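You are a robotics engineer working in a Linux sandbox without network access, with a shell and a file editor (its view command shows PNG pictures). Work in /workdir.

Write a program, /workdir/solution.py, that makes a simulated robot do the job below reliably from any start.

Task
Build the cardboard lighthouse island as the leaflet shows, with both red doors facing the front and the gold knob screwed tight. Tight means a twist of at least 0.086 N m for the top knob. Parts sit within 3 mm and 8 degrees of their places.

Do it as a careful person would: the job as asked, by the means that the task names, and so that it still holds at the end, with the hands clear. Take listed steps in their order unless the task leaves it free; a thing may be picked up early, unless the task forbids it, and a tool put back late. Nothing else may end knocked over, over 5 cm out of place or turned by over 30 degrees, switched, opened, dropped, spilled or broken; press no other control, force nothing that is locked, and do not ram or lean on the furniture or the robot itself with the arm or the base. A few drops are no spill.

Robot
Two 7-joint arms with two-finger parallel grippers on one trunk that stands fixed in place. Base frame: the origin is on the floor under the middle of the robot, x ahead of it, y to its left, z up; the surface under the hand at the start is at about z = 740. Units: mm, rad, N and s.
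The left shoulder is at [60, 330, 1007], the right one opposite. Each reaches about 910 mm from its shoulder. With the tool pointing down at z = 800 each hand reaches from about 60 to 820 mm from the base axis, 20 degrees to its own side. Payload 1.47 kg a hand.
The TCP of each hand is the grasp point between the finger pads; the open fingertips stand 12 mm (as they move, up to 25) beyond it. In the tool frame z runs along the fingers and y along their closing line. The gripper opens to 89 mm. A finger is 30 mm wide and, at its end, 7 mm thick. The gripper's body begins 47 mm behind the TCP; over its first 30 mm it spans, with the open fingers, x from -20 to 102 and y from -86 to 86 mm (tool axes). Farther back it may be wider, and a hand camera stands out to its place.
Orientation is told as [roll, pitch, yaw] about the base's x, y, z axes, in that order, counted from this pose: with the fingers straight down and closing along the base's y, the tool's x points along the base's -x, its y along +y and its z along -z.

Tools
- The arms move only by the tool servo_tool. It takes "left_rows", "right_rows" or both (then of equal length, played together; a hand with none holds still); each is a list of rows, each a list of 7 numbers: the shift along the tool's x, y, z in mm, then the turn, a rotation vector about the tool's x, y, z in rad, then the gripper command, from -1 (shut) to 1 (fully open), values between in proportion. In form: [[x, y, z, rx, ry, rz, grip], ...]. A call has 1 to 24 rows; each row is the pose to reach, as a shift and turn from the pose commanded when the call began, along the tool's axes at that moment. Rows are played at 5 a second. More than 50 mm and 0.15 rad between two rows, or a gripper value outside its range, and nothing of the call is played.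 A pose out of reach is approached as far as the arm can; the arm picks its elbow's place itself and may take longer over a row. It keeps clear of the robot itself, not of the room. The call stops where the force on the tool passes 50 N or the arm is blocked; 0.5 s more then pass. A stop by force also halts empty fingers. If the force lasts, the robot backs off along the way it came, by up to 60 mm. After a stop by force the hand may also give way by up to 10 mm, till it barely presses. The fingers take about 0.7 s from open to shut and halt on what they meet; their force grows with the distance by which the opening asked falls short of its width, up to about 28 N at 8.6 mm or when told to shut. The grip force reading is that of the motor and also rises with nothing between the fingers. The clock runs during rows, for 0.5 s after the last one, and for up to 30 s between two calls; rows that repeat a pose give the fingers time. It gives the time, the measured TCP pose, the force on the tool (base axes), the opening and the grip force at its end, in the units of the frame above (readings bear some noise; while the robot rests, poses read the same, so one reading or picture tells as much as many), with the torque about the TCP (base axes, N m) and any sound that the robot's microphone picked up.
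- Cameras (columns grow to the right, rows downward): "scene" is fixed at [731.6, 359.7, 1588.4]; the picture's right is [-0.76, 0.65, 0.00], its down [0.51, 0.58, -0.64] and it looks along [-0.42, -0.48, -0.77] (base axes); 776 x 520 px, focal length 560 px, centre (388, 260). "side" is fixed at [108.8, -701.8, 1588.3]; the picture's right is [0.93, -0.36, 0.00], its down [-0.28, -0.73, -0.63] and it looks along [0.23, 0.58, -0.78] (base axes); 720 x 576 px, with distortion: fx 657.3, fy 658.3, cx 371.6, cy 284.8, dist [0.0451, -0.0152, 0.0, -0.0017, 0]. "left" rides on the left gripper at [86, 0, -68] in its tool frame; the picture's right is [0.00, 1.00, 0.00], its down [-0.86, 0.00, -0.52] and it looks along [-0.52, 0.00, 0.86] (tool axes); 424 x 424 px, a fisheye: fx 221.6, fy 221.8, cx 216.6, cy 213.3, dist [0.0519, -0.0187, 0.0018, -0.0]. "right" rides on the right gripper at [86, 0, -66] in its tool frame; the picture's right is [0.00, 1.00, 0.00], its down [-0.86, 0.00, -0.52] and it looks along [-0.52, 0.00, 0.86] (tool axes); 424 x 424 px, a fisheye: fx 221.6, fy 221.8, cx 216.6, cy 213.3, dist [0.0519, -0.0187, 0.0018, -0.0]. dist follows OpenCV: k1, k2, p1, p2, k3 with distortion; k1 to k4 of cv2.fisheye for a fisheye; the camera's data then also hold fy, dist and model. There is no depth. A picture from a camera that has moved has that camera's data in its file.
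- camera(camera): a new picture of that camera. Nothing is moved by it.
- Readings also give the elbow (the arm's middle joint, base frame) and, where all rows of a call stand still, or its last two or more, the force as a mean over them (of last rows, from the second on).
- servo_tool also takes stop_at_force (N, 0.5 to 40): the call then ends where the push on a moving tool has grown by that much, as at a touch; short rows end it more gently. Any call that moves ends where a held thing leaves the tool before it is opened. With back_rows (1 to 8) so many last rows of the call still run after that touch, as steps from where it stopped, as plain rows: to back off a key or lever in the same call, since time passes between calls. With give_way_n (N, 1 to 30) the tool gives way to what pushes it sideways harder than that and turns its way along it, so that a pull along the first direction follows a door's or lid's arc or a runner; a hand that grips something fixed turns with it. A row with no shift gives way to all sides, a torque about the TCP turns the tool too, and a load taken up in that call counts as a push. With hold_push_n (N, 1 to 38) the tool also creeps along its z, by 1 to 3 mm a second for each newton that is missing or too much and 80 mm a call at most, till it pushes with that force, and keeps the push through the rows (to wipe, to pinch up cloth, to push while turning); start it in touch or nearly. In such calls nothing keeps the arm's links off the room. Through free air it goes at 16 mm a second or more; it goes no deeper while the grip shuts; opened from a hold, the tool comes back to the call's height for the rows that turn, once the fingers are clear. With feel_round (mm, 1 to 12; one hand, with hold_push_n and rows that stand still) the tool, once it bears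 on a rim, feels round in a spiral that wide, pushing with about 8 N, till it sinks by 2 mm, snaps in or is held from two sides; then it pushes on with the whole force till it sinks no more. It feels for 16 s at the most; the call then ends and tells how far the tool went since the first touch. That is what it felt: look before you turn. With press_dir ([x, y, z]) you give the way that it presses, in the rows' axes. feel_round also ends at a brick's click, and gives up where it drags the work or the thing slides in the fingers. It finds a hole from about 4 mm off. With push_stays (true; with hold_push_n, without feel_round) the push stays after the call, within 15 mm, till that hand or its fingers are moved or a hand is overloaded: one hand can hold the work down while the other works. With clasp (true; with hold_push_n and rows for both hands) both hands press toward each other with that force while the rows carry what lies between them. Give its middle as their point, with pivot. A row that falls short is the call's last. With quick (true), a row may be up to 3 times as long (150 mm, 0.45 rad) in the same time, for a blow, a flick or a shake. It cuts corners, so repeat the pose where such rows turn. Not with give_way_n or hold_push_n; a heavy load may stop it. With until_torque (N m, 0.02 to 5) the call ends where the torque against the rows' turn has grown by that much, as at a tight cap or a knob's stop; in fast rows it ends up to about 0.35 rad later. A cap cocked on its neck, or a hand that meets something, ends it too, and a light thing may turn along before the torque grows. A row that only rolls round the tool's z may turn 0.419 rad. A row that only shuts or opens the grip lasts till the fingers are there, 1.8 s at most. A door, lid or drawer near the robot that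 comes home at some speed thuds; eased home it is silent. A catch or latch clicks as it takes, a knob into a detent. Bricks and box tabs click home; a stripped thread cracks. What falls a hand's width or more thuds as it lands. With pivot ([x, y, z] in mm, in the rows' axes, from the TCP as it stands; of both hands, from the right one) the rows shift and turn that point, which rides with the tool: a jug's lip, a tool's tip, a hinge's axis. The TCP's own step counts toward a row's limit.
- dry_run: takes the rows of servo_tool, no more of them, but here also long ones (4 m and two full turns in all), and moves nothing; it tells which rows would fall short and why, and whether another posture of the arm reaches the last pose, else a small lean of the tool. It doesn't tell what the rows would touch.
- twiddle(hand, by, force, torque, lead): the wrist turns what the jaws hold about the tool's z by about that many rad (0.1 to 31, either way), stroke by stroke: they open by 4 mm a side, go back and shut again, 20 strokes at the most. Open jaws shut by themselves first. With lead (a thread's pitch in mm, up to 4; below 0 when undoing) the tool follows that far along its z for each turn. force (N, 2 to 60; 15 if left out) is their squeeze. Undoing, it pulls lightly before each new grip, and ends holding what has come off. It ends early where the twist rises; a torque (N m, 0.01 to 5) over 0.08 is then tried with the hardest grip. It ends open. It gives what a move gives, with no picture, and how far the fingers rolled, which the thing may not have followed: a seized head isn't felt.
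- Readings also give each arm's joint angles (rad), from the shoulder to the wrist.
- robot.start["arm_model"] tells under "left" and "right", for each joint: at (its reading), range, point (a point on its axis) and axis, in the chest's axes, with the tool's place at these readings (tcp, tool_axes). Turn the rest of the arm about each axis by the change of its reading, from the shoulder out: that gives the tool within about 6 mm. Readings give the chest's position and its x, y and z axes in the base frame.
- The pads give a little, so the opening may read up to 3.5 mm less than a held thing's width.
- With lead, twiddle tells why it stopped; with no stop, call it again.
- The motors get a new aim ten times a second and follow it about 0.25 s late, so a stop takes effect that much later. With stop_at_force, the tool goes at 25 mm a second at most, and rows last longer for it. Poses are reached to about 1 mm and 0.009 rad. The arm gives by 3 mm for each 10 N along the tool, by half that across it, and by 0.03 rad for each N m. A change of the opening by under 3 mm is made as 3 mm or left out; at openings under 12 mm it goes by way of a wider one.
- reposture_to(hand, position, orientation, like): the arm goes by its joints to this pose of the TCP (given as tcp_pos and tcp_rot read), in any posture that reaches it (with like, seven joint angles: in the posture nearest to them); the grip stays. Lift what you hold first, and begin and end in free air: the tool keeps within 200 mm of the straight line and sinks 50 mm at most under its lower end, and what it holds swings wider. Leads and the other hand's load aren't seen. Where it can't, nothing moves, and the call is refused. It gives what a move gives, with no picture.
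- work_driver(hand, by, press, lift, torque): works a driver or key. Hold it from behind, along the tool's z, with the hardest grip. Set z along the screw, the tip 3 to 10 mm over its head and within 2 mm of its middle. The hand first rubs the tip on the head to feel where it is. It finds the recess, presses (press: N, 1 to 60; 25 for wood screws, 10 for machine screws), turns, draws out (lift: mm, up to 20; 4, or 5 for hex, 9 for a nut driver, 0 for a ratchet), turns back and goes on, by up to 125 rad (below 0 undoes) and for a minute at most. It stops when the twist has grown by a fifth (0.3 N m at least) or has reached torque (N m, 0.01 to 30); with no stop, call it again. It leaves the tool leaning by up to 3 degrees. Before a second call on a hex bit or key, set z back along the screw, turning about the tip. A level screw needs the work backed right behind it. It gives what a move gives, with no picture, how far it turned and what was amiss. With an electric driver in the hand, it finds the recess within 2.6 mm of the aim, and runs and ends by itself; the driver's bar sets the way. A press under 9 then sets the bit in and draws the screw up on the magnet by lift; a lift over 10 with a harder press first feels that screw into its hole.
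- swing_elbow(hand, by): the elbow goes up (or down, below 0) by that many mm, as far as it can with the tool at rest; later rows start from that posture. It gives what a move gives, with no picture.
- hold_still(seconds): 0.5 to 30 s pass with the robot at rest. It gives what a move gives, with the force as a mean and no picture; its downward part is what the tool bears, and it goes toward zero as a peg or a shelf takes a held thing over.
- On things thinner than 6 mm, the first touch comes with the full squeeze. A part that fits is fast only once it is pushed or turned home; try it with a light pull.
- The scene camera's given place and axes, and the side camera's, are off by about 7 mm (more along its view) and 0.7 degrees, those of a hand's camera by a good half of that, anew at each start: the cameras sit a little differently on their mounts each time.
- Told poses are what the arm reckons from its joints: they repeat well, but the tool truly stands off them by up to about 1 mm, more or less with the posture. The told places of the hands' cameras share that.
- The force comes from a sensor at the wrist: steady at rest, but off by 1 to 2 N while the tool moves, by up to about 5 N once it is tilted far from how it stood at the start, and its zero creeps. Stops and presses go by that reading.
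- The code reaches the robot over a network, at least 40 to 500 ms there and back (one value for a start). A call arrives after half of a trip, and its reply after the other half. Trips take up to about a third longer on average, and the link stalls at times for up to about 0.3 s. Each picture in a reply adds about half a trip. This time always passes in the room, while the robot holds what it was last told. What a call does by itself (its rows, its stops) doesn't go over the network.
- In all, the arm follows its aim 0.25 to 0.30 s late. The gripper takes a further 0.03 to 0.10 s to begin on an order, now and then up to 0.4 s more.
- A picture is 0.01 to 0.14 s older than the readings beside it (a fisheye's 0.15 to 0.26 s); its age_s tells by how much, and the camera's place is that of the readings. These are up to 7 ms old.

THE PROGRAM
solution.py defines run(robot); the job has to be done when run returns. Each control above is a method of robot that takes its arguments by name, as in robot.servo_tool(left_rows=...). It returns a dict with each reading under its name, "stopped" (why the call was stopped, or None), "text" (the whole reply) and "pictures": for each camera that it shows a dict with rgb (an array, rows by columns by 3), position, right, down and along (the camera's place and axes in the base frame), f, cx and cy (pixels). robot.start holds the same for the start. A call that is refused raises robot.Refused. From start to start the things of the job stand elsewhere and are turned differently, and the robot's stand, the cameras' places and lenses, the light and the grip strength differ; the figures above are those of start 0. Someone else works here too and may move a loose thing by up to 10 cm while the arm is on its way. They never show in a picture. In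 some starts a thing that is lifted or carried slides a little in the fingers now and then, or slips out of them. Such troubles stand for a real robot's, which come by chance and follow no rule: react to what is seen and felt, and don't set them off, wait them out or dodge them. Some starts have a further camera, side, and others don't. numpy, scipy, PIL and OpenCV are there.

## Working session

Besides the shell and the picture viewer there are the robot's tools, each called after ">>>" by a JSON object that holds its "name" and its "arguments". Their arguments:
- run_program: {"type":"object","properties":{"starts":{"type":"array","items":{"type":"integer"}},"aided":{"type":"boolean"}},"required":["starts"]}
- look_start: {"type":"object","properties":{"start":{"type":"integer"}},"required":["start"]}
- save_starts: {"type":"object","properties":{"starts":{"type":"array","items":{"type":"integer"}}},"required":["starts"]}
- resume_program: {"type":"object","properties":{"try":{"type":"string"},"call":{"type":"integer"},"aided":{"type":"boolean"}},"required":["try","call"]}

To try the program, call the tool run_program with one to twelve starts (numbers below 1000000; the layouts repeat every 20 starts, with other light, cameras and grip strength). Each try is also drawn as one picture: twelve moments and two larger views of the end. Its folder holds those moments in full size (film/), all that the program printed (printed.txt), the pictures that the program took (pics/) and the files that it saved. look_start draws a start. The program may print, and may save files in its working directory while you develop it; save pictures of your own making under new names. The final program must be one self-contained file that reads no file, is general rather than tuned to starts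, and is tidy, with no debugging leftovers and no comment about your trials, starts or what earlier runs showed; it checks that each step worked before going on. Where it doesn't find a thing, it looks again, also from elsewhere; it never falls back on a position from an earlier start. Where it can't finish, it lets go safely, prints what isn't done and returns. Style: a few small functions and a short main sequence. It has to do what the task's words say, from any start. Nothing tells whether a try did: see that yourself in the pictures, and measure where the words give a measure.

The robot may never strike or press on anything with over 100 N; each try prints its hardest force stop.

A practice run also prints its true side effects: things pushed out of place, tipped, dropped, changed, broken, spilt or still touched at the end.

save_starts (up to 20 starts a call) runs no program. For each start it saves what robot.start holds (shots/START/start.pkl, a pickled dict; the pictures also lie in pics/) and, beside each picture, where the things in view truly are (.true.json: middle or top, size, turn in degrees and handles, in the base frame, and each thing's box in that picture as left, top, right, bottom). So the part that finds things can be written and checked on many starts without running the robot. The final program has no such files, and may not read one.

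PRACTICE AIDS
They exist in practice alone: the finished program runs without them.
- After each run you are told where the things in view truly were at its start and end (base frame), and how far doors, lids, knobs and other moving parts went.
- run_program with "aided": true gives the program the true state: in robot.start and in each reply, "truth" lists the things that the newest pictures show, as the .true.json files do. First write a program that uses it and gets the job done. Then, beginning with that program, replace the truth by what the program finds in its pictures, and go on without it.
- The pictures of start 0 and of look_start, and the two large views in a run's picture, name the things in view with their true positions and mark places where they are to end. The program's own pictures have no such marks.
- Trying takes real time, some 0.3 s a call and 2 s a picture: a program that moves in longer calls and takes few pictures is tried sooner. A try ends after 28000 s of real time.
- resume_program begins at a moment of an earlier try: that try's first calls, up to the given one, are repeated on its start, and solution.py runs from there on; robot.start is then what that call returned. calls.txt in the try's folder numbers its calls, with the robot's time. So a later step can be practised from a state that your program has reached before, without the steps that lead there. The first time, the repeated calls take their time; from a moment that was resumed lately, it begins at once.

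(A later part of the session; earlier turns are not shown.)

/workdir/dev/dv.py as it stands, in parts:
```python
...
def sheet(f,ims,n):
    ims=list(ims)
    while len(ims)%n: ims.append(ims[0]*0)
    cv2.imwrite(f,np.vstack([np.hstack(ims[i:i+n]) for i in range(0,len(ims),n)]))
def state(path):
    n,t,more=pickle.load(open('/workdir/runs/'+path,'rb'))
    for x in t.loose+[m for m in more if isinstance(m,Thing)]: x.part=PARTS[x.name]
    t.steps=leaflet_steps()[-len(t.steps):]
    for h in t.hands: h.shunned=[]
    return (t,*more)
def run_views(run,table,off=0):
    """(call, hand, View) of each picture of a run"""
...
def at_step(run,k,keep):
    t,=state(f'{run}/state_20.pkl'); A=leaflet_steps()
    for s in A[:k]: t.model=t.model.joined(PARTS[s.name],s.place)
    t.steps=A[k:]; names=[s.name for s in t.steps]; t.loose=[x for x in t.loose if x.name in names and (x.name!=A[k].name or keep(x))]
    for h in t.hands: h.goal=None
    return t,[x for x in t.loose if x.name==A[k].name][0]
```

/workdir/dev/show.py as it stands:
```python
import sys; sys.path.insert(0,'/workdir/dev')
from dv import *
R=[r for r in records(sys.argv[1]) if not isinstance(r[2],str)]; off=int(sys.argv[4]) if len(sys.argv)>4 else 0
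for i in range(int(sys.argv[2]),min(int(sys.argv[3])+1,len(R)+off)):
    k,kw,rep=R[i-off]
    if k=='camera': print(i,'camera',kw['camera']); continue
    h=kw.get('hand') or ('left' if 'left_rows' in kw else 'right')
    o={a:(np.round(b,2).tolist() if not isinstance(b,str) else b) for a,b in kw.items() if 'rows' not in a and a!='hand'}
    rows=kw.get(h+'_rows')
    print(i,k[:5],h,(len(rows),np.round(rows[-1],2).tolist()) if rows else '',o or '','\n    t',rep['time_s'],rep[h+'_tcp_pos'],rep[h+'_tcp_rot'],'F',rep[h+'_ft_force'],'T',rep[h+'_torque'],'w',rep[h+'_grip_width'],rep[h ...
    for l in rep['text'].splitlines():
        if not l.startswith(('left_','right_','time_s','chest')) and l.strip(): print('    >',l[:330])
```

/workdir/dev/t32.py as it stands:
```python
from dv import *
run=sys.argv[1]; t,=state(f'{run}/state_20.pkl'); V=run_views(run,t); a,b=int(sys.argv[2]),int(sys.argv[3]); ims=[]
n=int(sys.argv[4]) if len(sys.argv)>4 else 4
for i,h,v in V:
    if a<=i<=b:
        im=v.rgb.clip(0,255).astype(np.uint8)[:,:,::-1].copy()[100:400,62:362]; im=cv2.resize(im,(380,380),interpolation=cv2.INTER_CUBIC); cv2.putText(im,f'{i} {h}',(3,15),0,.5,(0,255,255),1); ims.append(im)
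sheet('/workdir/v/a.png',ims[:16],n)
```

```bash
cd /workdir/runs; sed -n '/== fir/,$p' 032_start105/log.txt | grep -v "board\|again" | cut -c1-160 | head -40; cd ../dev;  python3 t32.py 032_start105 471 505
```

```text
== fir tree 470 1145
   plan hand_over right cost 0.3 match 0.53 lean 9 wound 228 [ 2.  0. 14.] [ 337.5 -524.6  754.4] tilt 114
      grip 6 6.0 26.5 [0.4, 0.9, 0.0]
      held 0.17/0.17 [-0.9 -0.5 -0.5  0.1 -0.6 -0.1] 5.7
      offered 0.24 [ 2.77 15.51 -8.66] [60, 46] 137 148
      grip 32 31.5 9.2 [-0.8, 2.3, 0.0]
      held 0.21/0.21 [ 0.3  0.2  0.4  0.  -0.4 -0. ] 31.2
      push left 6.1 lowest -1.0 meets 11.6 [ 0.31 -0.85] [0.7, 0.0, 3.3]
      held 0.21/0.21 [ 0.3 -0.2  0.3 -0.1  0.3  0. ] 31.2
      stuck at 6.0 > 5.5 meets 11.6 [ 0.54 -0.68]
      push left 5.6 lowest -1.0 meets 11.6 [-0.41  0.32] [-1.0, 0.9, 3.9]
      held 0.22/0.22 [ 0.6 -0.1  0.6  0.  -0.  -0. ] 31.2
      stuck at 5.0 > 4.6 meets 11.6 [-0.31  0.29]
      seated 0.08 [-0.15  0.09  1.4 ] [-0.26 -0.61 -0.15]
      seated 0.00 [ 0.15 -0.08  1.37] [ 0.07 -0.22  0.12]
      seated 0.17 [ 0.15  0.11 -2.05] [-2.7  -2.61 -0.06]
      seated 0.00 [0.19 0.15 1.61] [-1.46  2.41  0.01]
Trouble with the fir tree: the fir tree is not at its place.
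      seated 0.04 [-0.05  0.1  -0.55] [-2.07  0.27  0.23]
   plan None right cost 0.6 match 0.58 lean 15 wound 182 [ 7.  0. 43.] [ 220.5 -211.   779.9] tilt 0
      grip 32 31.2 9.6 [0.1, 0.8, -0.4]
      weight -0.5
      held 0.31/0.32 [-0.9  0.4 -0.3 -0.5 17.8  0.3] 30.9
      held 0.46/0.46 [-0.1  0.1 -0.1  0.  -1.2  0. ] 30.9
      push left 20.3 lowest 2.0 meets 11.6 [-0.38  0.24] [-0.5, 1.6, 3.7]
      held 0.29/0.35 [ -0.2  -0.1  -0.1  -0.4 -14.3   0.2] 30.9
      stuck at 21.6 > 11.6 meets 11.6 [31.05 -8.88]
      push left 2.1 lowest 2.0 meets 11.6 [0.45 0.58] [-0.1, 0.7, 0.1]
      seated 0.10 [-0.29  0.21  4.16] [-0.74 -4.67  0.23]
      seated 0.07 [-0.1  -0.14 -4.68] [ 1.99  0.46 -0.11]
      seated 0.05 [-0.05 -0.04 -4.85] [-1.13  0.27  0.15]
      seated 0.00 [ 0.62 -0.06  3.22] [-0.02  3.28 -0.08]
Trouble with the fir tree: the fir tree is not at its place.
      seated 0.05 [-0.08  0.23  2.77] [-0.72  1.9  -0.2 ]
Trouble with the fir tree: the fir tree is nowhere to be seen.
      seated 0.06 [-0.26 -0.05  0.05] [ 1.18 -1.34  0.09]
      new fir tree 0.30 [378.73 -81.55 811.57] 1
   plan None right cost 0.7 match 0.41 lean 15 wound 57 [ 7.  0. 43.] [378.8 -81.4 811. ] tilt 0
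      grip 32 31.2 8.3 [-0.6, 1.1, 0.2]
      weight 0.2
```

View /workdir/v/a.png

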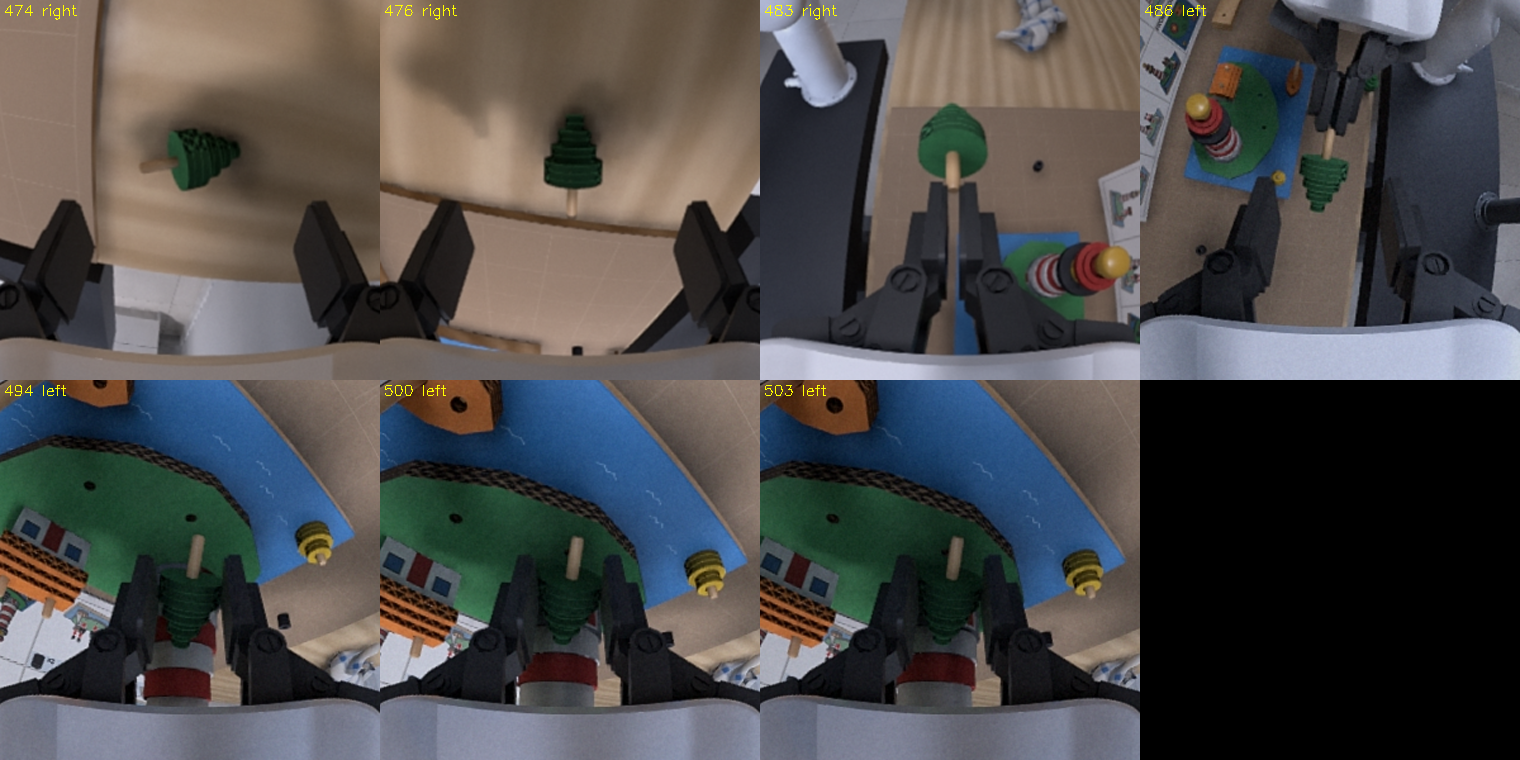

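```bash
sleep 570; cat /tmp/s033.txt
```

```text
028_start80 lacking []  [120s]
028_start81 lacking [] small red drum:0.77/t24/d1 [106s]
028_start86 lacking []  [110s]
028_start93 lacking [] cottage roof:0.48/t14/d1 fir tree:0.53/t115/d3 [130s]
028_start95 lacking [] fir tree:0.57/t72/d2 small red drum:0.77/t29/d2 [105s]
028_start97 lacking [] cottage roof:0.66/t19/d0 [156s]
028_start98 lacking [] small red drum:0.81/t21/d1 [115s]
028_start99 lacking [] lantern drum:0.70/t29/d2 [120s]
029_start63 lacking [] fir tree:0.61/t115/d3 [130s]
```

```bash
sleep 575; cat /tmp/s033.txt | tail -n +9
```

```text
029_start63 lacking [] fir tree:0.61/t115/d3 [130s]
029_start64 lacking [] small red drum:0.77/t23/d1 [121s]
029_start67 lacking []  [101s]
029_start68 lacking [] small red drum:0.78/t24/d1 [124s]
029_start71 lacking [] cottage roof:0.54/t14/d1 fir tree:0.66/t116/d3 lantern drum:0.75/t21/d1 fir tree:0.50/t112/d2 sail:0.43/t2/d0 [116s]
029_start77 lacking [] cottage roof:0.70/t20/d1 [109s]
029_start97 lacking [] cottage roof:0.64/t19/d0 [161s]
029_start98 lacking [] small red drum:0.82/t21/d1 [116s]
032_start100 lacking []  [143s]
032_start101 lacking [] small red drum:0.72/t26/d1 [170s]
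032_start102 lacking []  [120s]
```

>>> {"name": "run_program", "arguments": {"starts": [108,109,110,111,112,113,114,115]}}

```text
start 108: the program ran to its end; ended at 1261 s after 537 calls; force stops 0; side effects: none; picture: runs/033_start108/film.png
truly, at the start (base frame, mm): tower foot middle [475.0, 230.0, 759.0], turned 21.0 degrees; large white drum middle [512.0, 338.0, 757.0], turned -96.0 degrees; large red drum middle [278.0, -54.0, 757.0], turned -139.0 degrees; middle white drum middle [313.0, -225.0, 757.0], turned -86.0 degrees; middle red drum middle [320.0, 185.0, 757.0], turned -90.0 degrees; small white drum middle [600.0, 334.0, 757.0], turned 16.0 degrees; small red drum middle [394.0, -374.0, 754.0], turned 164.0 degrees; gallery disc middle [309.0, 278.0, 755.0], turned 158.0 degrees; lantern drum middle [330.0, -364.0, 759.0], turned -64.0 degrees; tower roof middle [412.0, 319.0, 757.0], turned -48.0 degrees; cottage middle [415.0, -193.0, 761.0], turned -116.0 degrees; cottage roof middle [511.0, -277.0, 757.0], turned -66.0 degrees; chimney pot middle [466.0, 162.0, 757.0], turned -52.0 degrees; chimney pot middle [287.0, -127.0, 757.0], turned -134.0 degrees; fir tree middle [577.0, -164.0, 777.0], turned 9.0 degrees; fir tree middle [433.0, -272.0, 777.0], turned -2.0 degrees
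truly, at the end (base frame, mm): tower foot middle [496.0, 57.0, 791.0], turned -89.0 degrees; large white drum middle [496.0, 57.0, 809.0], turned -161.0 degrees; large red drum middle [496.0, 57.0, 825.0], turned -101.0 degrees; middle white drum middle [496.0, 57.0, 841.0], turned -13.0 degrees; middle red drum middle [497.0, 57.0, 857.0], turned -143.0 degrees; small white drum middle [496.0, 58.0, 873.0], turned -45.0 degrees; small red drum middle [497.0, 57.0, 889.0], turned -46.0 degrees; gallery disc middle [497.0, 57.0, 903.0], turned 143.0 degrees; lantern drum middle [496.0, 57.0, 919.0], turned -29.0 degrees; tower roof middle [496.0, 57.0, 937.0], turned -79.0 degrees; cottage middle [520.0, -41.0, 793.0], turned -89.0 degrees; cottage roof middle [520.0, -40.0, 813.0], turned 91.0 degrees; chimney pot middle [519.0, -26.0, 829.0], turned 127.0 degrees; chimney pot middle [520.0, -55.0, 829.0], turned 127.0 degrees; fir tree middle [461.0, -41.0, 797.0], turned -19.0 degrees; fir tree middle [441.0, 13.0, 797.0], turned -117.0 degrees
Trouble with the middle white drum: the middle white drum is no longer where it was.
The lighthouse island is built.

start 109: the program ran to its end; ended at 1445 s after 559 calls; force stops 0; side effects: none; picture: runs/033_start109/film.png
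truly, at the start (base frame, mm): tower foot middle [397.0, 97.0, 759.0], turned -98.0 degrees; large white drum middle [499.0, 103.0, 757.0], turned -176.0 degrees; large red drum middle [295.0, -330.0, 757.0], turned -179.0 degrees; middle white drum middle [490.0, -345.0, 757.0], turned -90.0 degrees; middle red drum middle [320.0, 35.0, 757.0], turned -90.0 degrees; small white drum middle [562.0, 181.0, 757.0], turned 121.0 degrees; small red drum middle [377.0, -478.0, 757.0], turned 106.0 degrees; gallery disc middle [442.0, 179.0, 755.0], turned -111.0 degrees; lantern drum middle [280.0, -513.0, 759.0], turned -85.0 degrees; tower roof middle [362.0, 178.0, 757.0], turned 89.0 degrees; cottage middle [391.0, -325.0, 761.0], turned 140.0 degrees; cottage roof middle [430.0, -409.0, 757.0], turned 169.0 degrees; chimney pot middle [330.0, -14.0, 757.0], turned 74.0 degrees; chimney pot middle [346.0, -261.0, 757.0], turned -14.0 degrees; fir tree middle [575.0, -350.0, 783.0], turned -90.0 degrees; fir tree middle [307.0, -454.0, 777.0], turned -174.0 degrees
truly, at the end (base frame, mm): tower foot middle [495.0, -90.0, 791.0], turned -89.0 degrees; large white drum middle [495.0, -90.0, 809.0], turned 147.0 degrees; large red drum middle [495.0, -90.0, 825.0], turned -177.0 degrees; middle white drum middle [495.0, -90.0, 841.0], turned 20.0 degrees; middle red drum middle [495.0, -90.0, 857.0], turned -84.0 degrees; small white drum middle [495.0, -90.0, 873.0], turned 90.0 degrees; small red drum middle [495.0, -91.0, 889.0], turned 91.0 degrees; gallery disc middle [495.0, -90.0, 903.0], turned -164.0 degrees; lantern drum middle [496.0, -90.0, 919.0], turned 2.0 degrees; tower roof middle [496.0, -90.0, 937.0], turned 68.0 degrees; cottage middle [520.0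, -188.0, 793.0], turned -88.0 degrees; cottage roof middle [519.0, -188.0, 813.0], turned 91.0 degrees; chimney pot middle [519.0, -172.0, 829.0], turned 93.0 degrees; chimney pot middle [520.0, -203.0, 829.0], turned 60.0 degrees; fir tree middle [441.0, -136.0, 797.0], turned -130.0 degrees; fir tree middle [461.0, -188.0, 797.0], turned -129.0 degrees
Trouble with the large white drum: the large white drum slipped out.
Trouble with the gallery disc: the gallery disc slipped out.
Trouble with the gallery disc: the gallery disc is no longer where it was.
The lighthouse island is built.

start 110: the program ran to its end; ended at 1393 s after 529 calls; force stops 0; side effects: none; picture: runs/033_start110/film.png
truly, at the start (base frame, mm): tower foot middle [344.0, 215.0, 759.0], turned 40.0 degrees; large white drum middle [366.0, 88.0, 757.0], turned 79.0 degrees; large red drum middle [232.0, -287.0, 757.0], turned -110.0 degrees; middle white drum middle [439.0, -295.0, 757.0], turned -90.0 degrees; middle red drum middle [271.0, 117.0, 757.0], turned 0.0 degrees; small white drum middle [252.0, 36.0, 757.0], turned 151.0 degrees; small red drum middle [255.0, -381.0, 757.0], turned -63.0 degrees; gallery disc middle [249.0, 210.0, 755.0], turned -116.0 degrees; lantern drum middle [288.0, -443.0, 759.0], turned 166.0 degrees; tower roof middle [440.0, 85.0, 757.0], turned -90.0 degrees; cottage middle [367.0, -299.0, 761.0], turned -23.0 degrees; cottage roof middle [424.0, -459.0, 757.0], turned 101.0 degrees; chimney pot middle [539.0, 148.0, 757.0], turned 104.0 degrees; chimney pot middle [264.0, -225.0, 757.0], turned -24.0 degrees; fir tree middle [477.0, -290.0, 767.0], turned -59.0 degrees; fir tree middle [587.0, -381.0, 777.0], turned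 -93.0 degrees
truly, at the end (base frame, mm): tower foot middle [448.0, -43.0, 791.0], turned -91.0 degrees; large white drum middle [447.0, -43.0, 809.0], turned 63.0 degrees; large red drum middle [448.0, -42.0, 825.0], turned -95.0 degrees; middle white drum middle [447.0, -42.0, 841.0], turned -32.0 degrees; middle red drum middle [448.0, -42.0, 857.0], turned -44.0 degrees; small white drum middle [448.0, -42.0, 873.0], turned 179.0 degrees; small red drum middle [448.0, -42.0, 889.0], turned 10.0 degrees; gallery disc middle [448.0, -42.0, 903.0], turned -131.0 degrees; lantern drum middle [448.0, -42.0, 919.0], turned -143.0 degrees; tower roof middle [448.0, -42.0, 937.0], turned -105.0 degrees; cottage middle [468.0, -141.0, 793.0], turned -91.0 degrees; cottage roof middle [467.0, -141.0, 813.0], turned 89.0 degrees; chimney pot middle [468.0, -126.0, 829.0], turned 44.0 degrees; chimney pot middle [468.0, -156.0, 829.0], turned 21.0 degrees; fir tree middle [390.0, -85.0, 797.0], turned -163.0 degrees; fir tree middle [409.0, -139.0, 797.0], turned 12.0 degrees
Trouble with the fir tree: the fir tree is no longer where it was.
The lighthouse island is built.

start 111: the program ran to its end; ended at 2186 s after 771 calls; force stops 0; side effects: none; picture: runs/033_start111/film.png
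truly, at the start (base frame, mm): tower foot middle [418.0, 287.0, 759.0], turned -99.0 degrees; large white drum middle [490.0, 335.0, 757.0], turned -90.0 degrees; large red drum middle [279.0, -180.0, 757.0], turned -57.0 degrees; middle white drum middle [490.0, -145.0, 757.0], turned -90.0 degrees; middle red drum middle [315.0, 225.0, 757.0], turned 90.0 degrees; small white drum middle [422.0, 367.0, 757.0], turned -13.0 degrees; small red drum middle [380.0, -221.0, 757.0], turned -138.0 degrees; gallery disc middle [328.0, 347.0, 755.0], turned 135.0 degrees; lantern drum middle [409.0, -328.0, 755.0], turned 32.0 degrees; tower roof middle [551.0, 226.0, 757.0], turned 77.0 degrees; cottage middle [405.0, -150.0, 761.0], turned -110.0 degrees; cottage roof middle [290.0, -323.0, 755.0], turned -105.0 degrees; chimney pot middle [593.0, 141.0, 757.0], turned -81.0 degrees; chimney pot middle [350.0, -52.0, 757.0], turned -86.0 degrees; fir tree middle [584.0, -34.0, 765.0], turned 14.0 degrees; fir tree middle [529.0, -371.0, 756.0], turned -5.0 degrees
truly, at the end (base frame, mm): tower foot middle [497.0, 107.0, 791.0], turned -91.0 degrees; large white drum middle [497.0, 107.0, 809.0], turned -126.0 degrees; large red drum middle [497.0, 108.0, 825.0], turned 6.0 degrees; middle white drum middle [497.0, 107.0, 841.0], turned -30.0 degrees; middle red drum middle [497.0, 108.0, 857.0], turned 12.0 degrees; small white drum middle [497.0, 108.0, 873.0], turned -44.0 degrees; small red drum middle [497.0, 108.0, 889.0], turned -119.0 degrees; gallery disc middle [497.0, 107.0, 903.0], turned 105.0 degrees; lantern drum middle [497.0, 108.0, 919.0], turned -171.0 degrees; tower roof middle [497.0, 108.0, 937.0], turned 105.0 degrees; cottage middle [519.0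, 9.0, 793.0], turned -90.0 degrees; cottage roof middle [519.0, 9.0, 813.0], turned -90.0 degrees; chimney pot middle [519.0, -6.0, 829.0], turned 89.0 degrees; chimney pot middle [519.0, 24.0, 829.0], turned 7.0 degrees; fir tree middle [461.0, 9.0, 797.0], turned 158.0 degrees; fir tree middle [441.0, 63.0, 797.0], turned 34.0 degrees
Trouble with the small red drum: the small red drum is no longer where it was.
Trouble with the fir tree: the fir tree slipped out.
Trouble with the chimney pot: the chimney pot slipped out.
Trouble with the chimney pot: the chimney pot had to be drawn into the open.
Trouble with the chimney pot: no hand reaches the chimney pot.
Trouble with the chimney pot: no hand reaches the chimney pot.
The lighthouse island is built.

start 112: the program ran to its end; ended at 1335 s after 523 calls; force stops 0; side effects: none; picture: runs/033_start112/film.png
truly, at the start (base frame, mm): tower foot middle [547.0, 51.0, 759.0], turned -94.0 degrees; large white drum middle [540.0, 135.0, 757.0], turned -90.0 degrees; large red drum middle [383.0, -317.0, 757.0], turned -14.0 degrees; middle white drum middle [565.0, -326.0, 757.0], turned -4.0 degrees; middle red drum middle [368.0, 70.0, 757.0], turned -148.0 degrees; small white drum middle [632.0, 115.0, 757.0], turned -38.0 degrees; small red drum middle [485.0, -522.0, 754.0], turned 78.0 degrees; gallery disc middle [364.0, 169.0, 755.0], turned 7.0 degrees; lantern drum middle [324.0, -411.0, 759.0], turned -156.0 degrees; tower roof middle [470.0, 141.0, 757.0], turned -60.0 degrees; cottage middle [482.0, -335.0, 761.0], turned 67.0 degrees; cottage roof middle [482.0, -440.0, 757.0], turned -178.0 degrees; chimney pot middle [599.0, 187.0, 757.0], turned -7.0 degrees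; chimney pot middle [352.0, -232.0, 757.0], turned 54.0 degrees; fir tree middle [555.0, -376.0, 765.0], turned -57.0 degrees; fir tree middle [367.0, -497.0, 777.0], turned -163.0 degrees
truly, at the end (base frame, mm): tower foot middle [552.0, -90.0, 791.0], turned -91.0 degrees; large white drum middle [552.0, -90.0, 809.0], turned -138.0 degrees; large red drum middle [552.0, -90.0, 825.0], turned 69.0 degrees; middle white drum middle [553.0, -90.0, 841.0], turned 128.0 degrees; middle red drum middle [553.0, -90.0, 857.0], turned 160.0 degrees; small white drum middle [553.0, -90.0, 873.0], turned -81.0 degrees; small red drum middle [553.0, -90.0, 889.0], turned -164.0 degrees; gallery disc middle [553.0, -90.0, 903.0], turned -9.0 degrees; lantern drum middle [553.0, -90.0, 919.0], turned -106.0 degrees; tower roof middle [553.0, -90.0, 937.0], turned -107.0 degrees; cottage middle [571.0, -188.0, 793.0], turned -92.0 degrees; cottage roof middle [571.0, -188.0, 813.0], turned 88.0 degrees; chimney pot middle [572.0, -173.0, 829.0], turned 108.0 degrees; chimney pot middle [570.0, -203.0, 829.0], turned 94.0 degrees; fir tree middle [495.0, -132.0, 797.0], turned 108.0 degrees; fir tree middle [513.0, -186.0, 797.0], turned -69.0 degrees
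Trouble with the fir tree: the fir tree slipped out.
The lighthouse island is built.

start 113: the program ran to its end; ended at 2366 s after 900 calls; force stops 0; side effects: none; picture: runs/033_start113/film.png
truly, at the start (base frame, mm): tower foot middle [408.0, 98.0, 759.0], turned 76.0 degrees; large white drum middle [490.0, 185.0, 757.0], turned -90.0 degrees; large red drum middle [278.0, -295.0, 757.0], turned -77.0 degrees; middle white drum middle [490.0, -295.0, 757.0], turned -90.0 degrees; middle red drum middle [363.0, 239.0, 757.0], turned 98.0 degrees; small white drum middle [405.0, 185.0, 757.0], turned -90.0 degrees; small red drum middle [405.0, -359.0, 757.0], turned 47.0 degrees; gallery disc middle [297.0, 150.0, 755.0], turned -4.0 degrees; lantern drum middle [292.0, -439.0, 759.0], turned -179.0 degrees; tower roof middle [513.0, 74.0, 757.0], turned 75.0 degrees; cottage middle [429.0, -277.0, 761.0], turned -67.0 degrees; cottage roof middle [385.0, -474.0, 755.0], turned 50.0 degrees; chimney pot middle [532.0, 236.0, 757.0], turned -117.0 degrees; chimney pot middle [298.0, -197.0, 757.0], turned -42.0 degrees; fir tree middle [604.0, -221.0, 765.0], turned -138.0 degrees; fir tree middle [478.0, -421.0, 777.0], turned 177.0 degrees
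truly, at the end (base frame, mm): tower foot middle [499.0, -41.0, 791.0], turned -92.0 degrees; large white drum middle [499.0, -42.0, 809.0], turned -128.0 degrees; large red drum middle [498.0, -41.0, 825.0], turned -32.0 degrees; middle white drum middle [498.0, -41.0, 841.0], turned -14.0 degrees; middle red drum middle [499.0, -41.0, 857.0], turned 108.0 degrees; small white drum middle [499.0, -41.0, 873.0], turned -108.0 degrees; small red drum middle [499.0, -42.0, 889.0], turned 118.0 degrees; gallery disc middle [499.0, -41.0, 903.0], turned -13.0 degrees; lantern drum middle [499.0, -41.0, 919.0], turned -129.0 degrees; tower roof middle [499.0, -41.0, 937.0], turned 76.0 degrees; cottage middle [518.0, -140.0, 793.0], turned -92.0 degrees; cottage roof middle [385.0, -474.0, 755.0], turned 50.0 degrees; chimney pot middle [532.0, 236.0, 757.0], turned -117.0 degrees; chimney pot middle [298.0, -197.0, 757.0], turned -42.0 degrees; fir tree middle [604.0, -221.0, 765.0], turned -138.0 degrees; fir tree middle [478.0, -421.0, 777.0], turned 178.0 degrees
Trouble with the tower foot: the tower foot is no longer where it was.
Trouble with the sail: the sail doesn't go on.
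Trouble with the sail: the sail is not at its place.
Trouble with the sail: the sail is no longer where it was.
Trouble with the sail: the sail is not at its place.
Trouble with the sail: the sail is no longer where it was.
Trouble with the sail: the sail is no longer where it was.
Trouble with the sail: the fingers did not close on the sail.
Trouble with the sail: the sail is not at its place.
Trouble with the sail: the sail is no longer where it was.
Trouble with the sail: the sail is no longer where it was.
Trouble with the sail: the sail is not at its place.
Trouble with the sail: the sail is not at its place.
Stopping. Not done: sail, cottage roof, fir tree, fir tree, chimney pot, chimney pot

start 114: the program ran to its end; ended at 1547 s after 550 calls; force stops 0; side effects: none; picture: runs/033_start114/film.png
truly, at the start (base frame, mm): tower foot middle [505.0, 140.0, 759.0], turned -20.0 degrees; large white drum middle [622.0, 114.0, 757.0], turned 87.0 degrees; large red drum middle [374.0, -232.0, 757.0], turned -99.0 degrees; middle white drum middle [607.0, -231.0, 757.0], turned 43.0 degrees; middle red drum middle [420.0, 135.0, 757.0], turned -90.0 degrees; small white drum middle [400.0, 69.0, 757.0], turned 50.0 degrees; small red drum middle [582.0, -419.0, 756.0], turned -13.0 degrees; gallery disc middle [413.0, 209.0, 755.0], turned -173.0 degrees; lantern drum middle [546.0, -340.0, 759.0], turned -6.0 degrees; tower roof middle [519.0, 272.0, 757.0], turned -162.0 degrees; cottage middle [467.0, -278.0, 761.0], turned 161.0 degrees; cottage roof middle [508.0, -406.0, 757.0], turned -7.0 degrees; chimney pot middle [567.0, 179.0, 757.0], turned 48.0 degrees; chimney pot middle [420.0, -145.0, 757.0], turned -90.0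 degrees; fir tree middle [675.0, -250.0, 783.0], turned -90.0 degrees; fir tree middle [626.0, -352.0, 777.0], turned 106.0 degrees
truly, at the end (base frame, mm): tower foot middle [598.0, 10.0, 791.0], turned -90.0 degrees; large white drum middle [598.0, 10.0, 809.0], turned 129.0 degrees; large red drum middle [598.0, 10.0, 825.0], turned -34.0 degrees; middle white drum middle [599.0, 10.0, 841.0], turned 148.0 degrees; middle red drum middle [599.0, 10.0, 857.0], turned -60.0 degrees; small white drum middle [599.0, 10.0, 873.0], turned 59.0 degrees; small red drum middle [599.0, 10.0, 889.0], turned 148.0 degrees; gallery disc middle [598.0, 10.0, 903.0], turned 176.0 degrees; lantern drum middle [598.0, 10.0, 919.0], turned -4.0 degrees; tower roof middle [598.0, 10.0, 937.0], turned -178.0 degrees; cottage middle [620.0, -88.0, 793.0], turned -90.0 degrees; cottage roof middle [620.0, -87.0, 813.0], turned -90.0 degrees; chimney pot middle [620.0, -73.0, 829.0], turned -13.0 degrees; chimney pot middle [620.0, -102.0, 829.0], turned -169.0 degrees; fir tree middle [542.0, -34.0, 797.0], turned -95.0 degrees; fir tree middle [562.0, -88.0, 797.0], turned 150.0 degrees
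Trouble with the boat: the boat slipped out.
Trouble with the cottage: the cottage slipped out.
The lighthouse island is built.

start 115: the program ran to its end; ended at 1244 s after 484 calls; force stops 0; side effects: none; picture: runs/033_start115/film.png
truly, at the start (base frame, mm): tower foot middle [505.0, 190.0, 759.0], turned -20.0 degrees; large white drum middle [606.0, 307.0, 757.0], turned 110.0 degrees; large red drum middle [432.0, -173.0, 757.0], turned -173.0 degrees; middle white drum middle [590.0, -195.0, 757.0], turned -90.0 degrees; middle red drum middle [395.0, 164.0, 757.0], turned -87.0 degrees; small white drum middle [478.0, 323.0, 757.0], turned -175.0 degrees; small red drum middle [493.0, -371.0, 755.0], turned 80.0 degrees; gallery disc middle [420.0, 285.0, 755.0], turned -90.0 degrees; lantern drum middle [393.0, -262.0, 759.0], turned 7.0 degrees; tower roof middle [602.0, 201.0, 757.0], turned 175.0 degrees; cottage middle [505.0, -200.0, 761.0], turned -110.0 degrees; cottage roof middle [606.0, -272.0, 757.0], turned -128.0 degrees; chimney pot middle [693.0, 124.0, 757.0], turned 148.0 degrees; chimney pot middle [381.0, -97.0, 757.0], turned -124.0 degrees; fir tree middle [657.0, -153.0, 766.0], turned 62.0 degrees; fir tree middle [498.0, -265.0, 777.0], turned 13.0 degrees
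truly, at the end (base frame, mm): tower foot middle [599.0, 58.0, 791.0], turned -91.0 degrees; large white drum middle [599.0, 58.0, 809.0], turned 95.0 degrees; large red drum middle [599.0, 59.0, 825.0], turned -165.0 degrees; middle white drum middle [599.0, 59.0, 841.0], turned -48.0 degrees; middle red drum middle [598.0, 58.0, 857.0], turned -61.0 degrees; small white drum middle [599.0, 58.0, 873.0], turned 160.0 degrees; small red drum middle [598.0, 59.0, 889.0], turned -118.0 degrees; gallery disc middle [599.0, 58.0, 903.0], turned -111.0 degrees; lantern drum middle [599.0, 59.0, 919.0], turned 30.0 degrees; tower roof middle [599.0, 59.0, 937.0], turned 152.0 degrees; cottage middle [620.0, -40.0, 793.0], turned -91.0 degrees; cottage roof middle [620.0, -39.0, 813.0], turned 89.0 degrees; chimney pot middle [620.0, -25.0, 829.0], turned -138.0 degrees; chimney pot middle [620.0, -55.0, 829.0], turned 160.0 degrees; fir tree middle [542.0, 16.0, 797.0], turned -15.0 degrees; fir tree middle [561.0, -39.0, 797.0], turned 19.0 degrees
The lighthouse island is built.
```

```bash
cat /tmp/s033.txt | tail -7; cd /workdir/runs/033_start113; cat states.txt | tail -3; sed -n '/== boat/,$p' log.txt | grep -v "board\|again" | cut -c1-170 | head -120
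```

```text
032_start101 lacking [] small red drum:0.72/t26/d1 [170s]
032_start102 lacking []  [120s]
032_start103 lacking [] fir tree:0.61/t114/d4 tower roof:0.44/t0/d0 [183s]
032_start104 lacking [] small red drum:0.71/t23/d1 gold knob:0.42/t26/d0 [319s]
032_start105 lacking [] fir tree:0.57/t115/d3 [881s]
032_start106 lacking []  [737s]
032_start107 lacking []  [285s]
8 364
7 382
6 407
== boat 364 958
   plan None left cost 0.2 match 0.71 lean 0 wound 105 [ 0.  0. 29.] [569.3  90.3 757. ] tilt 0
      grip 26 25.5 8.3 [0.0, 0.0, 0.6]
      held 0.74/0.74 [ 0.1  0.6  0.1 -0.  -0.4  0. ] 25.5
      push left -0.3 lowest -1.0 meets 11.6 [ 0.52 -0.07] [-1.2, 1.7, 4.0]
      seated 0.72 [ 0.18 -0.    0.13] [ 0.99  0.54 -0.35]
== cottage 382 993
      red 0.71 0.65 -0.16
   plan None right cost 0.2 match 0.60 lean 0 wound 255 [ 0. -0. 29.] [ 428.8 -277.1  761. ] tilt 0
      grip 34 33.6 9.1 [0.3, -0.2, 0.2]
      held 0.83/0.83 [-0.3  0.4 -0.3  0.1 -0.8 -0.3] 33.6
      push left -0.5 lowest -1.0 meets 51.6 [ 0.26 -0.08] [0.3, 0.1, 3.2]
      seated 0.78 [0.34 0.39 0.52] [ 1.05  0.02 -0.02]
      seated 0.51 [0.15 0.08 0.47] [-0.14 -0.43 -0.14]
      red 0.62 0.54 -0.19
      door -0.1
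== sail 407 1050
   plan None right cost -0.1 match 0.45 lean 3 wound 83 [ 0.  0. 79.] [ 574.6 -424.5  798. ] tilt 3
      grip 6 6.0 22.0 [0.3, -0.2, -0.1]
      weight 0.1
      held 0.58/0.58 [  5.4   0.4   5.1  -0.2 -13.7   0.1] 6.0
      held 0.82/0.82 [0.2 0.1 0.2 0.2 0.  0. ] 6.0
      push left 5.0 lowest -1.0 meets 15.6 [1.22 0.28] [-0.7, -0.6, 4.0]
      held 0.75/0.75 [-0.4 -0.2 -0.3  0.5  0.1  0.1] 6.0
      stuck at 6.0 > 15.6 meets 15.6 [0.95 3.27]
      push left 12.5 lowest -1.0 meets 15.6 [0.58 0.07] [0.1, -0.8, 3.9]
      held 0.74/0.74 [-0.3  0.1 -0.2  0.2  0.3  0.1] 6.0
      stuck at 12.8 > 15.6 meets 15.6 [0.7 1. ]
      push left 16.1 lowest -1.0 meets 15.6 [ 0.88 -0.01] [-0.5, 0.3, 5.7]
      held 0.65/0.65 [ 0.2  0.1  0.2  0.  -0.2 -0. ] 6.0
      stuck at 16.0 > 15.6 meets 15.6 [2.18 0.02]
      push left 10.4 lowest -1.0 meets 15.6 [ 0.43 -0.62] [-0.9, -1.5, 4.3]
      held 0.55/0.58 [-5.9 -0.2 -5.4  0.1  3.6  0. ] 6.0
      stuck at 15.7 > 15.6 meets 15.6 [ 0.5  -3.83]
      push left 8.8 lowest -1.0 meets 15.6 [0.08 0.28] [-0.6, 0.9, 5.5]
      held 0.51/0.51 [-1.6  0.2 -1.6 -0.4 -2.4 -0.1] 6.0
      stuck at 9.4 > 15.6 meets 15.6 [-0.24 -0.1 ]
      push left 19.0 lowest -1.0 meets 15.6 [1.26 0.42] [-0.6, 0.7, 5.5]
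      held 0.57/0.57 [0.5 0.1 0.6 0.2 0.4 0. ] 6.0
      stuck at 18.6 > 15.6 meets 15.6 [-0.12 -0.52]
      push left 15.3 lowest -1.0 meets 15.6 [0.3  0.29] [-0.9, 0.9, 5.7]
      held 0.60/0.65 [-1.  -0.3 -1.7 -0.2 -9.2  0.4] 6.0
      stuck at 14.6 > 15.6 meets 15.6 [ 0.5  -8.58]
      push left 15.4 lowest -1.0 meets 15.6 [0.23 0.05] [-3.0, -0.5, 6.8]
      held 0.63/0.72 [ 0.6 -0.7  0.7  0.3 -0.3  1.6] 6.0
      stuck at 14.8 > 15.6 meets 15.6 [0.96 0.78]
      push left 15.2 lowest -1.0 meets 15.6 [-0.18 -0.1 ] [-4.7, -1.2, 6.2]
      held 0.56/0.56 [ 0.1 -0.1  0.2  0.2  0.   0.4] 6.3
      stuck at 15.0 > 15.6 meets 15.6 [1.24 1.62]
      push left 15.0 lowest -1.0 meets 15.6 [ 1.2  -0.23] [-4.1, -1.1, 6.4]
      held 0.64/0.64 [0.3 0.1 0.3 0.1 0.8 0.1] 6.3
      stuck at 15.1 > 15.6 meets 15.6 [0.86 3.19]
      push left 14.6 lowest -1.0 meets 15.6 [1.   0.29] [-2.1, -0.3, 6.7]
      held 0.58/0.58 [ 0.2  0.1  0.2 -0.4 -0.1 -0. ] 6.0
      stuck at 14.6 > 15.6 meets 15.6 [0.1  2.78]
      push left 17.6 lowest -1.0 meets 15.6 [1.28 0.81] [-0.5, 1.7, 6.1]
      held 0.69/0.69 [-0.2  0.6 -0.2 -1.  -0.2 -0.5] 6.0
      stuck at 17.9 > 15.6 meets 15.6 [ 0.09 -0.31]
      push left 16.2 lowest -1.0 meets 15.6 [1.36 0.72] [-0.1, 1.5, 6.0]
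      held 0.63/0.63 [-1.1 -0.4 -1.2 -0.1 -0.1  0.2] 6.0
      stuck at 16.9 > 15.6 meets 15.6 [-0.32 -2.59]
      push left 16.4 lowest -1.0 meets 15.6 [1.02 0.26] [-0.5, -0.2, 5.6]
      held 0.65/0.65 [-1.1 -0.7 -1.3  0.1 -0.2  0.3] 6.0
      stuck at 17.0 > 15.6 meets 15.6 [ 0.36 -4.03]
      push left 11.5 lowest -1.0 meets 15.6 [-0.2   0.26] [-3.9, 1.2, 7.6]
      held 0.63/0.69 [ 1.4  0.5  1.7  0.9  0.1 -0.4] 6.0
      stuck at 10.6 > 15.6 meets 15.6 [1.27 1.94]
Trouble with the sail: the sail doesn't go on.
      held 0.42/0.53 [-5.2 -0.8 -5.8 -1.3  1.4  1.1] 6.0
      short right [ 0.13 -0.21  0.12  2.6   0.55  0.72 -1.75]
      held 0.62/0.62 [-0.4 -0.  -0.4 -0.1  0.3  0.1] 6.0
      push left 24.4 lowest -1.0 meets 15.6 [ 0.6  -0.56] [0.4, -1.3, 4.1]
      held 0.71/0.71 [ 0.3 -0.   0.3 -0.  -0.3  0.2] 6.0
      stuck at 23.9 > 15.6 meets 15.6 [ 0.68 -3.43]
      push left 17.5 lowest -1.0 meets 15.6 [ 1.14 -0.66] [0.3, -0.6, 5.3]
      held 0.65/0.65 [ 0.   0.3  0.   0.1 -0.  -0.2] 6.0
      stuck at 17.5 > 15.6 meets 15.6 [ 1.23 -1.29]
      push left 15.7 lowest -1.0 meets 15.6 [ 1.33 -0.13] [0.3, -0.6, 5.6]
      held 0.66/0.66 [-0.3 -0.1 -0.4 -0.1  0.  -0.1] 6.0
      stuck at 16.1 > 15.6 meets 15.6 [ 2.85 -0.37]
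      push left 16.3 lowest -1.0 meets 15.6 [1.23 0.09] [-0.1, -1.0, 5.4]
      held 0.68/0.68 [ 0.1 -0.   0.2 -0.   0.5 -0. ] 6.0
      stuck at 16.2 > 15.6 meets 15.6 [1.88 2.02]
      push left 15.1 lowest -1.0 meets 15.6 [ 2.46 -0.06] [-0.2, -1.1, 5.9]
      held 0.66/0.66 [-0.   0.  -0.  -0.1  0.  -0.1] 6.0
      stuck at 15.4 > 15.6 meets 15.6 [1.55 0.4 ]
      push left 15.3 lowest -1.0 meets 15.6 [ 0.94 -0.26] [0.1, -0.9, 5.9]
      held 0.68/0.68 [ 0.  -0.   0.  -0.1 -0.1 -0. ] 6.0
      stuck at 15.1 > 15.6 meets 15.6 [ 0.26 -0.97]
      push left 15.4 lowest -1.0 meets 15.6 [1.49 0.01] [0.0, -1.2, 7.1]
      held 0.67/0.67 [-0.   0.1 -0.   0.1 -0.1 -0. ] 6.0
      stuck at 15.4 > 15.6 meets 15.6 [ 2.34 -0.91]
      push left 15.6 lowest -1.0 meets 15.6 [ 2.08 -0.33] [0.8, -0.8, 6.9]
      held 0.66/0.66 [-0.1  0.  -0.1  0.  -0.1 -0. ] 6.0
      stuck at 15.4 > 15.6 meets 15.6 [ 4.8  -0.63]
      push left 16.4 lowest -1.0 meets 15.6 [ 1.52 -0.03] [0.6, -0.7, 7.1]
      held 0.68/0.68 [ 0.1  0.   0.1  0.   0.  -0.1] 6.0
      stuck at 16.2 > 15.6 meets 15.6 [3.59 1.68]
      push left 15.9 lowest -1.0 meets 15.6 [2.52 0.39] [0.1, -0.6, 7.3]
      held 0.69/0.69 [-0.   0.  -0.1  0.   0.2 -0. ] 6.0
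      stuck at 16.2 > 15.6 meets 15.6 [2.58 3.06]
      push left 5.8 lowest -1.0 meets 15.6 [0.9  0.76] [-1.9, 0.1, 6.4]
      held 0.63/0.74 [-3.5 -0.5 -3.1 -0.8 -6.2 -0.1] 6.0
      stuck at 4.5 > 15.6 meets 15.6 [-0.99 -1.84]
      push left -0.5 lowest -1.0 meets 15.6 [0.01 0.78] [0.3, 0.0, 0.1]
      seated 0.12 [-2.49  0.09 -4.25] [ 1.42 -0.18 -1.46]
      seated 0.23 [-0.57  0.06 -5.96] [ 1.6   0.63 -2.17]
      seated 0.25 [-0.6   0.5  -5.14] [ 1.99  0.16 -2.76]
      seated 0.23 [-0.52  1.29  0.1 ] [ 1.72 -1.24  5.15]
Trouble with the sail: the sail is not at its place.
      seated 0.37 [-1.58  0.59 -0.98] [ 1.62  1.   -4.95]
      new chimney pot 0.42 [ 297.6  -196.79  756.98] 0
      new sail 0.25 [ 399.75 -198.41  813.86] 3
      new sail 0.27 [ 399.97 -194.17  819.47] 4
      new sail 0.44 [ 398.69 -194.03  801.5 ] 17
Trouble with the sail: the sail is no longer where it was.
      new sail 0.33 [ 399.09 -194.22  806.68] 14
      seated 0.24 [0.24 0.43 0.76] [ 2.15 -2.7  -2.61]
      new sail 0.35 [ 397.78 -193.33  804.2 ] 14
   plan None right cost 1.6 match 0.35 lean 7 wound 309 [-8.  0. 78.] [ 397.8 -193.3  804.2] tilt 14
```

```bash
cd /workdir/dev; cat > t35.py <<'E'
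# zoomed picture sheet: t35.py RUN a b [n] [x0 y0 size]
from dv import *
run=sys.argv[1]; t,=state(f'{run}/state_20.pkl'); V=run_views(run,t); a,b=int(sys.argv[2]),int(sys.argv[3]); ims=[]
n=int(sys.argv[4]) if len(sys.argv)>4 else 4
x0,y0,s=map(int,sys.argv[5:8]) if len(sys.argv)>5 else (147,170,140)
for i,h,v in V:
    if a<=i<=b:
        im=v.rgb.clip(0,255).astype(np.uint8)[:,:,::-1].copy()[y0:y0+s,x0:x0+s]; im=cv2.resize(im,(380,380),interpolation=cv2.INTER_CUBIC); cv2.putText(im,f'{i} {h}',(3,15),0,.5,(0,255,255),1); ims.append(im)
sheet('/workdir/v/a.png',ims[:16],n)
E
python3 t35.py 033_start113 415 470; python3 show.py 033_start113 414 440 | grep -v "joints allow" | cut -c1-170
```

```text
414 servo right (4, [15.44, 0.19, -0.53, -0.0, 0.05, 0.04, -0.64])  
    t 1067.4 [575.7, -408.2, 859.6] [-0.003, 0.049, -1.597] F [0.2, -0.1, -0.1] T [0.01, 0.03, 0.0] w 15.6 0.0
415 servo right (5, [-1.65, 0.24, 26.58, -0.0, -0.0, 0.0, -0.64]) {'stop_at_force': 5} 
    t 1069.5 [575.3, -409.1, 832.7] [0.002, 0.042, -1.604] F [0.3, 0.0, 0.0] T [0.01, 0.04, 0.0] w 15.6 0.0
416 hold_ right  {'seconds': 2} 
    t 1072.3 [575.3, -409.1, 832.9] [0.002, 0.042, -1.604] F [0.3, -0.1, -0.1] T [0.01, 0.04, 0.0] w 15.6 0.0
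417 servo right (2, [-0.0, -0.0, 0.0, -0.0, 0.0, 0.0, -0.97])  
    t 1073.7 [575.3, -409.1, 832.9] [0.002, 0.042, -1.604] F [0.3, -0.2, -0.1] T [0.03, 0.05, 0.0] w 6.0 22.0
418 servo right (8, [3.64, -0.07, -8.96, -0.0, -0.05, -0.0, -0.97])  
    t 1076.0 [575.7, -405.7, 842.0] [0.002, -0.001, -1.606] F [0.1, -0.1, -0.1] T [0.01, 0.01, 0.0] w 6.0 22.2
419 hold_ right  {'seconds': 2} 
    t 1078.8 [575.6, -405.8, 841.8] [0.0, -0.001, -1.606] F [0.1, 0.0, -0.2] T [0.01, 0.01, 0.0] w 6.0 22.2
420 servo right (5, [-0.02, 0.03, -24.0, -0.0, -0.0, -0.0, -0.97])  
    t 1080.6 [576.0, -405.7, 866.4] [0.002, -0.001, -1.604] F [0.3, -0.1, -0.2] T [0.01, 0.05, 0.0] w 6.0 22.0
421 servo right (12, [220.76, -178.06, -18.05, -0.0, -0.0, 0.0, -0.97])  
    t 1083.9 [404.6, -179.6, 883.1] [0.0, 0.0, -1.606] F [0.3, 0.0, 0.1] T [0.0, 0.05, 0.0] w 6.0 21.9
422 camera right
423 servo right (5, [-14.16, 1.03, -7.39, -0.0, 0.24, -0.0, -0.97])  
    t 1087.2 [404.6, -194.2, 890.6] [0.007, 0.229, -1.602] F [0.2, 0.1, 0.1] T [-0.01, 0.03, 0.0] w 6.0 22.1
424 camera right
425 servo right (3, [-2.51, 0.31, 10.94, 0.0, 0.01, 0.0, -0.97])  
    t 1089.2 [404.6, -194.0, 879.0] [0.0, 0.236, -1.604] F [0.4, 0.0, 0.1] T [0.0, 0.06, 0.01] w 6.0 22.0
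426 servo right (16, [-5.92, 0.39, 23.9, -0.0, -0.0, -0.0, -0.97]) {'stop_at_force': 3.0} 
    t 1093.0 [405.9, -193.8, 860.6] [0.009, 0.241, -1.601] F [0.1, -0.2, 0.5] T [0.02, 0.02, 0.01] w 6.0 22.2
    > stopped in row 15 (right hand): the force on the tool changed by as much as was asked; the commanded pose now lies on the row's line, as far along as the tool got
427 servo right (6, [0.0, 0.0, 0.0, -0.0, -0.0, 0.0, -0.97]) {'hold_push_n': 4.0, 'press_dir': [-0.24, -0.01, 0.97]} 
    t 1095.1 [406.2, -193.9, 860.4] [0.009, 0.243, -1.601] F [-0.7, -0.6, 4.0] T [0.04, 0.11, 0.03] w 6.0 22.2
428 camera right
429 servo right (2, [1.2, 0.04, -4.85, 0.0, -0.0, -0.0, -0.97])  
    t 1096.8 [405.4, -194.1, 863.5] [0.009, 0.241, -1.601] F [0.1, 0.0, 0.0] T [0.0, 0.02, 0.0] w 6.0 22.0
430 servo right (10, [-5.58, -0.77, 16.03, -0.01, -0.01, -0.0, -0.97]) {'stop_at_force': 3.5} 
    t 1098.7 [404.9, -195.6, 860.3] [0.014, 0.234, -1.601] F [0.2, 0.0, 0.1] T [-0.01, 0.03, 0.01] w 6.0 22.5
    > stopped in row 6 (right hand): the force on the tool changed by as much as was asked; the commanded pose now lies on the row's line, as far along as the tool got
431 servo right (6, [0.0, -0.0, 0.0, -0.0, -0.0, 0.0, -0.97]) {'hold_push_n': 4.5, 'press_dir': [-0.23, -0.01, 0.97]} 
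    t 1100.7 [405.3, -195.6, 860.1] [0.015, 0.234, -1.601] F [0.1, -0.8, 3.9] T [0.02, 0.04, 0.01] w 6.0 21.5
432 camera right
433 servo right (2, [1.28, 0.08, -5.35, -0.0, -0.0, 0.0, -0.97])  
    t 1102.3 [404.5, -195.6, 863.2] [0.014, 0.234, -1.601] F [0.2, -0.1, 0.0] T [0.02, 0.03, 0.0] w 6.0 22.1
434 servo right (12, [-4.99, 0.87, 18.96, -0.0, -0.01, -0.0, -0.97]) {'stop_at_force': 4.0} 
    t 1104.3 [406.1, -195.9, 860.9] [0.019, 0.227, -1.599] F [0.0, 0.0, 0.5] T [0.0, 0.04, 0.01] w 6.0 22.2
    > stopped in row 6 (right hand): the force on the tool changed by as much as was asked; the commanded pose now lies on the row's line, as far along as the tool got
435 servo right (6, [0.0, 0.0, 0.0, 0.0, -0.0, 0.0, -0.97]) {'hold_push_n': 5.0, 'press_dir': [-0.23, -0.02, 0.97]} 
    t 1106.3 [406.5, -196.1, 860.7] [0.022, 0.23, -1.597] F [-0.5, 0.3, 5.7] T [0.11, 0.06, 0.02] w 6.0 22.0
436 camera right
437 servo right (2, [1.37, 0.13, -5.84, 0.0, -0.0, -0.0, -0.97])  
    t 1108.1 [405.7, -195.4, 863.7] [0.019, 0.227, -1.599] F [0.0, 0.0, -0.1] T [0.0, -0.01, 0.0] w 6.0 21.6
438 servo right (12, [-4.03, -1.21, 19.17, 0.0, 0.0, 0.0, -0.97]) {'stop_at_force': 4.5} 
    t 1110.8 [404.9, -195.9, 855.6] [0.019, 0.227, -1.599] F [0.2, 0.0, 0.1] T [-0.03, 0.02, 0.0] w 6.0 21.9
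    > stopped in row 9 (right hand): the force on the tool changed by as much as was asked; the commanded pose now lies on the row's line, as far along as the tool got
439 servo right (6, [0.0, 0.0, -0.0, 0.0, -0.0, 0.0, -0.97]) {'hold_push_n': 5.5, 'press_dir': [-0.23, -0.02, 0.97]} 
    t 1112.8 [405.3, -195.6, 855.5] [0.019, 0.224, -1.599] F [-0.9, -1.5, 4.3] T [-0.1, 0.09, 0.02] w 6.0 21.9
440 camera right
```

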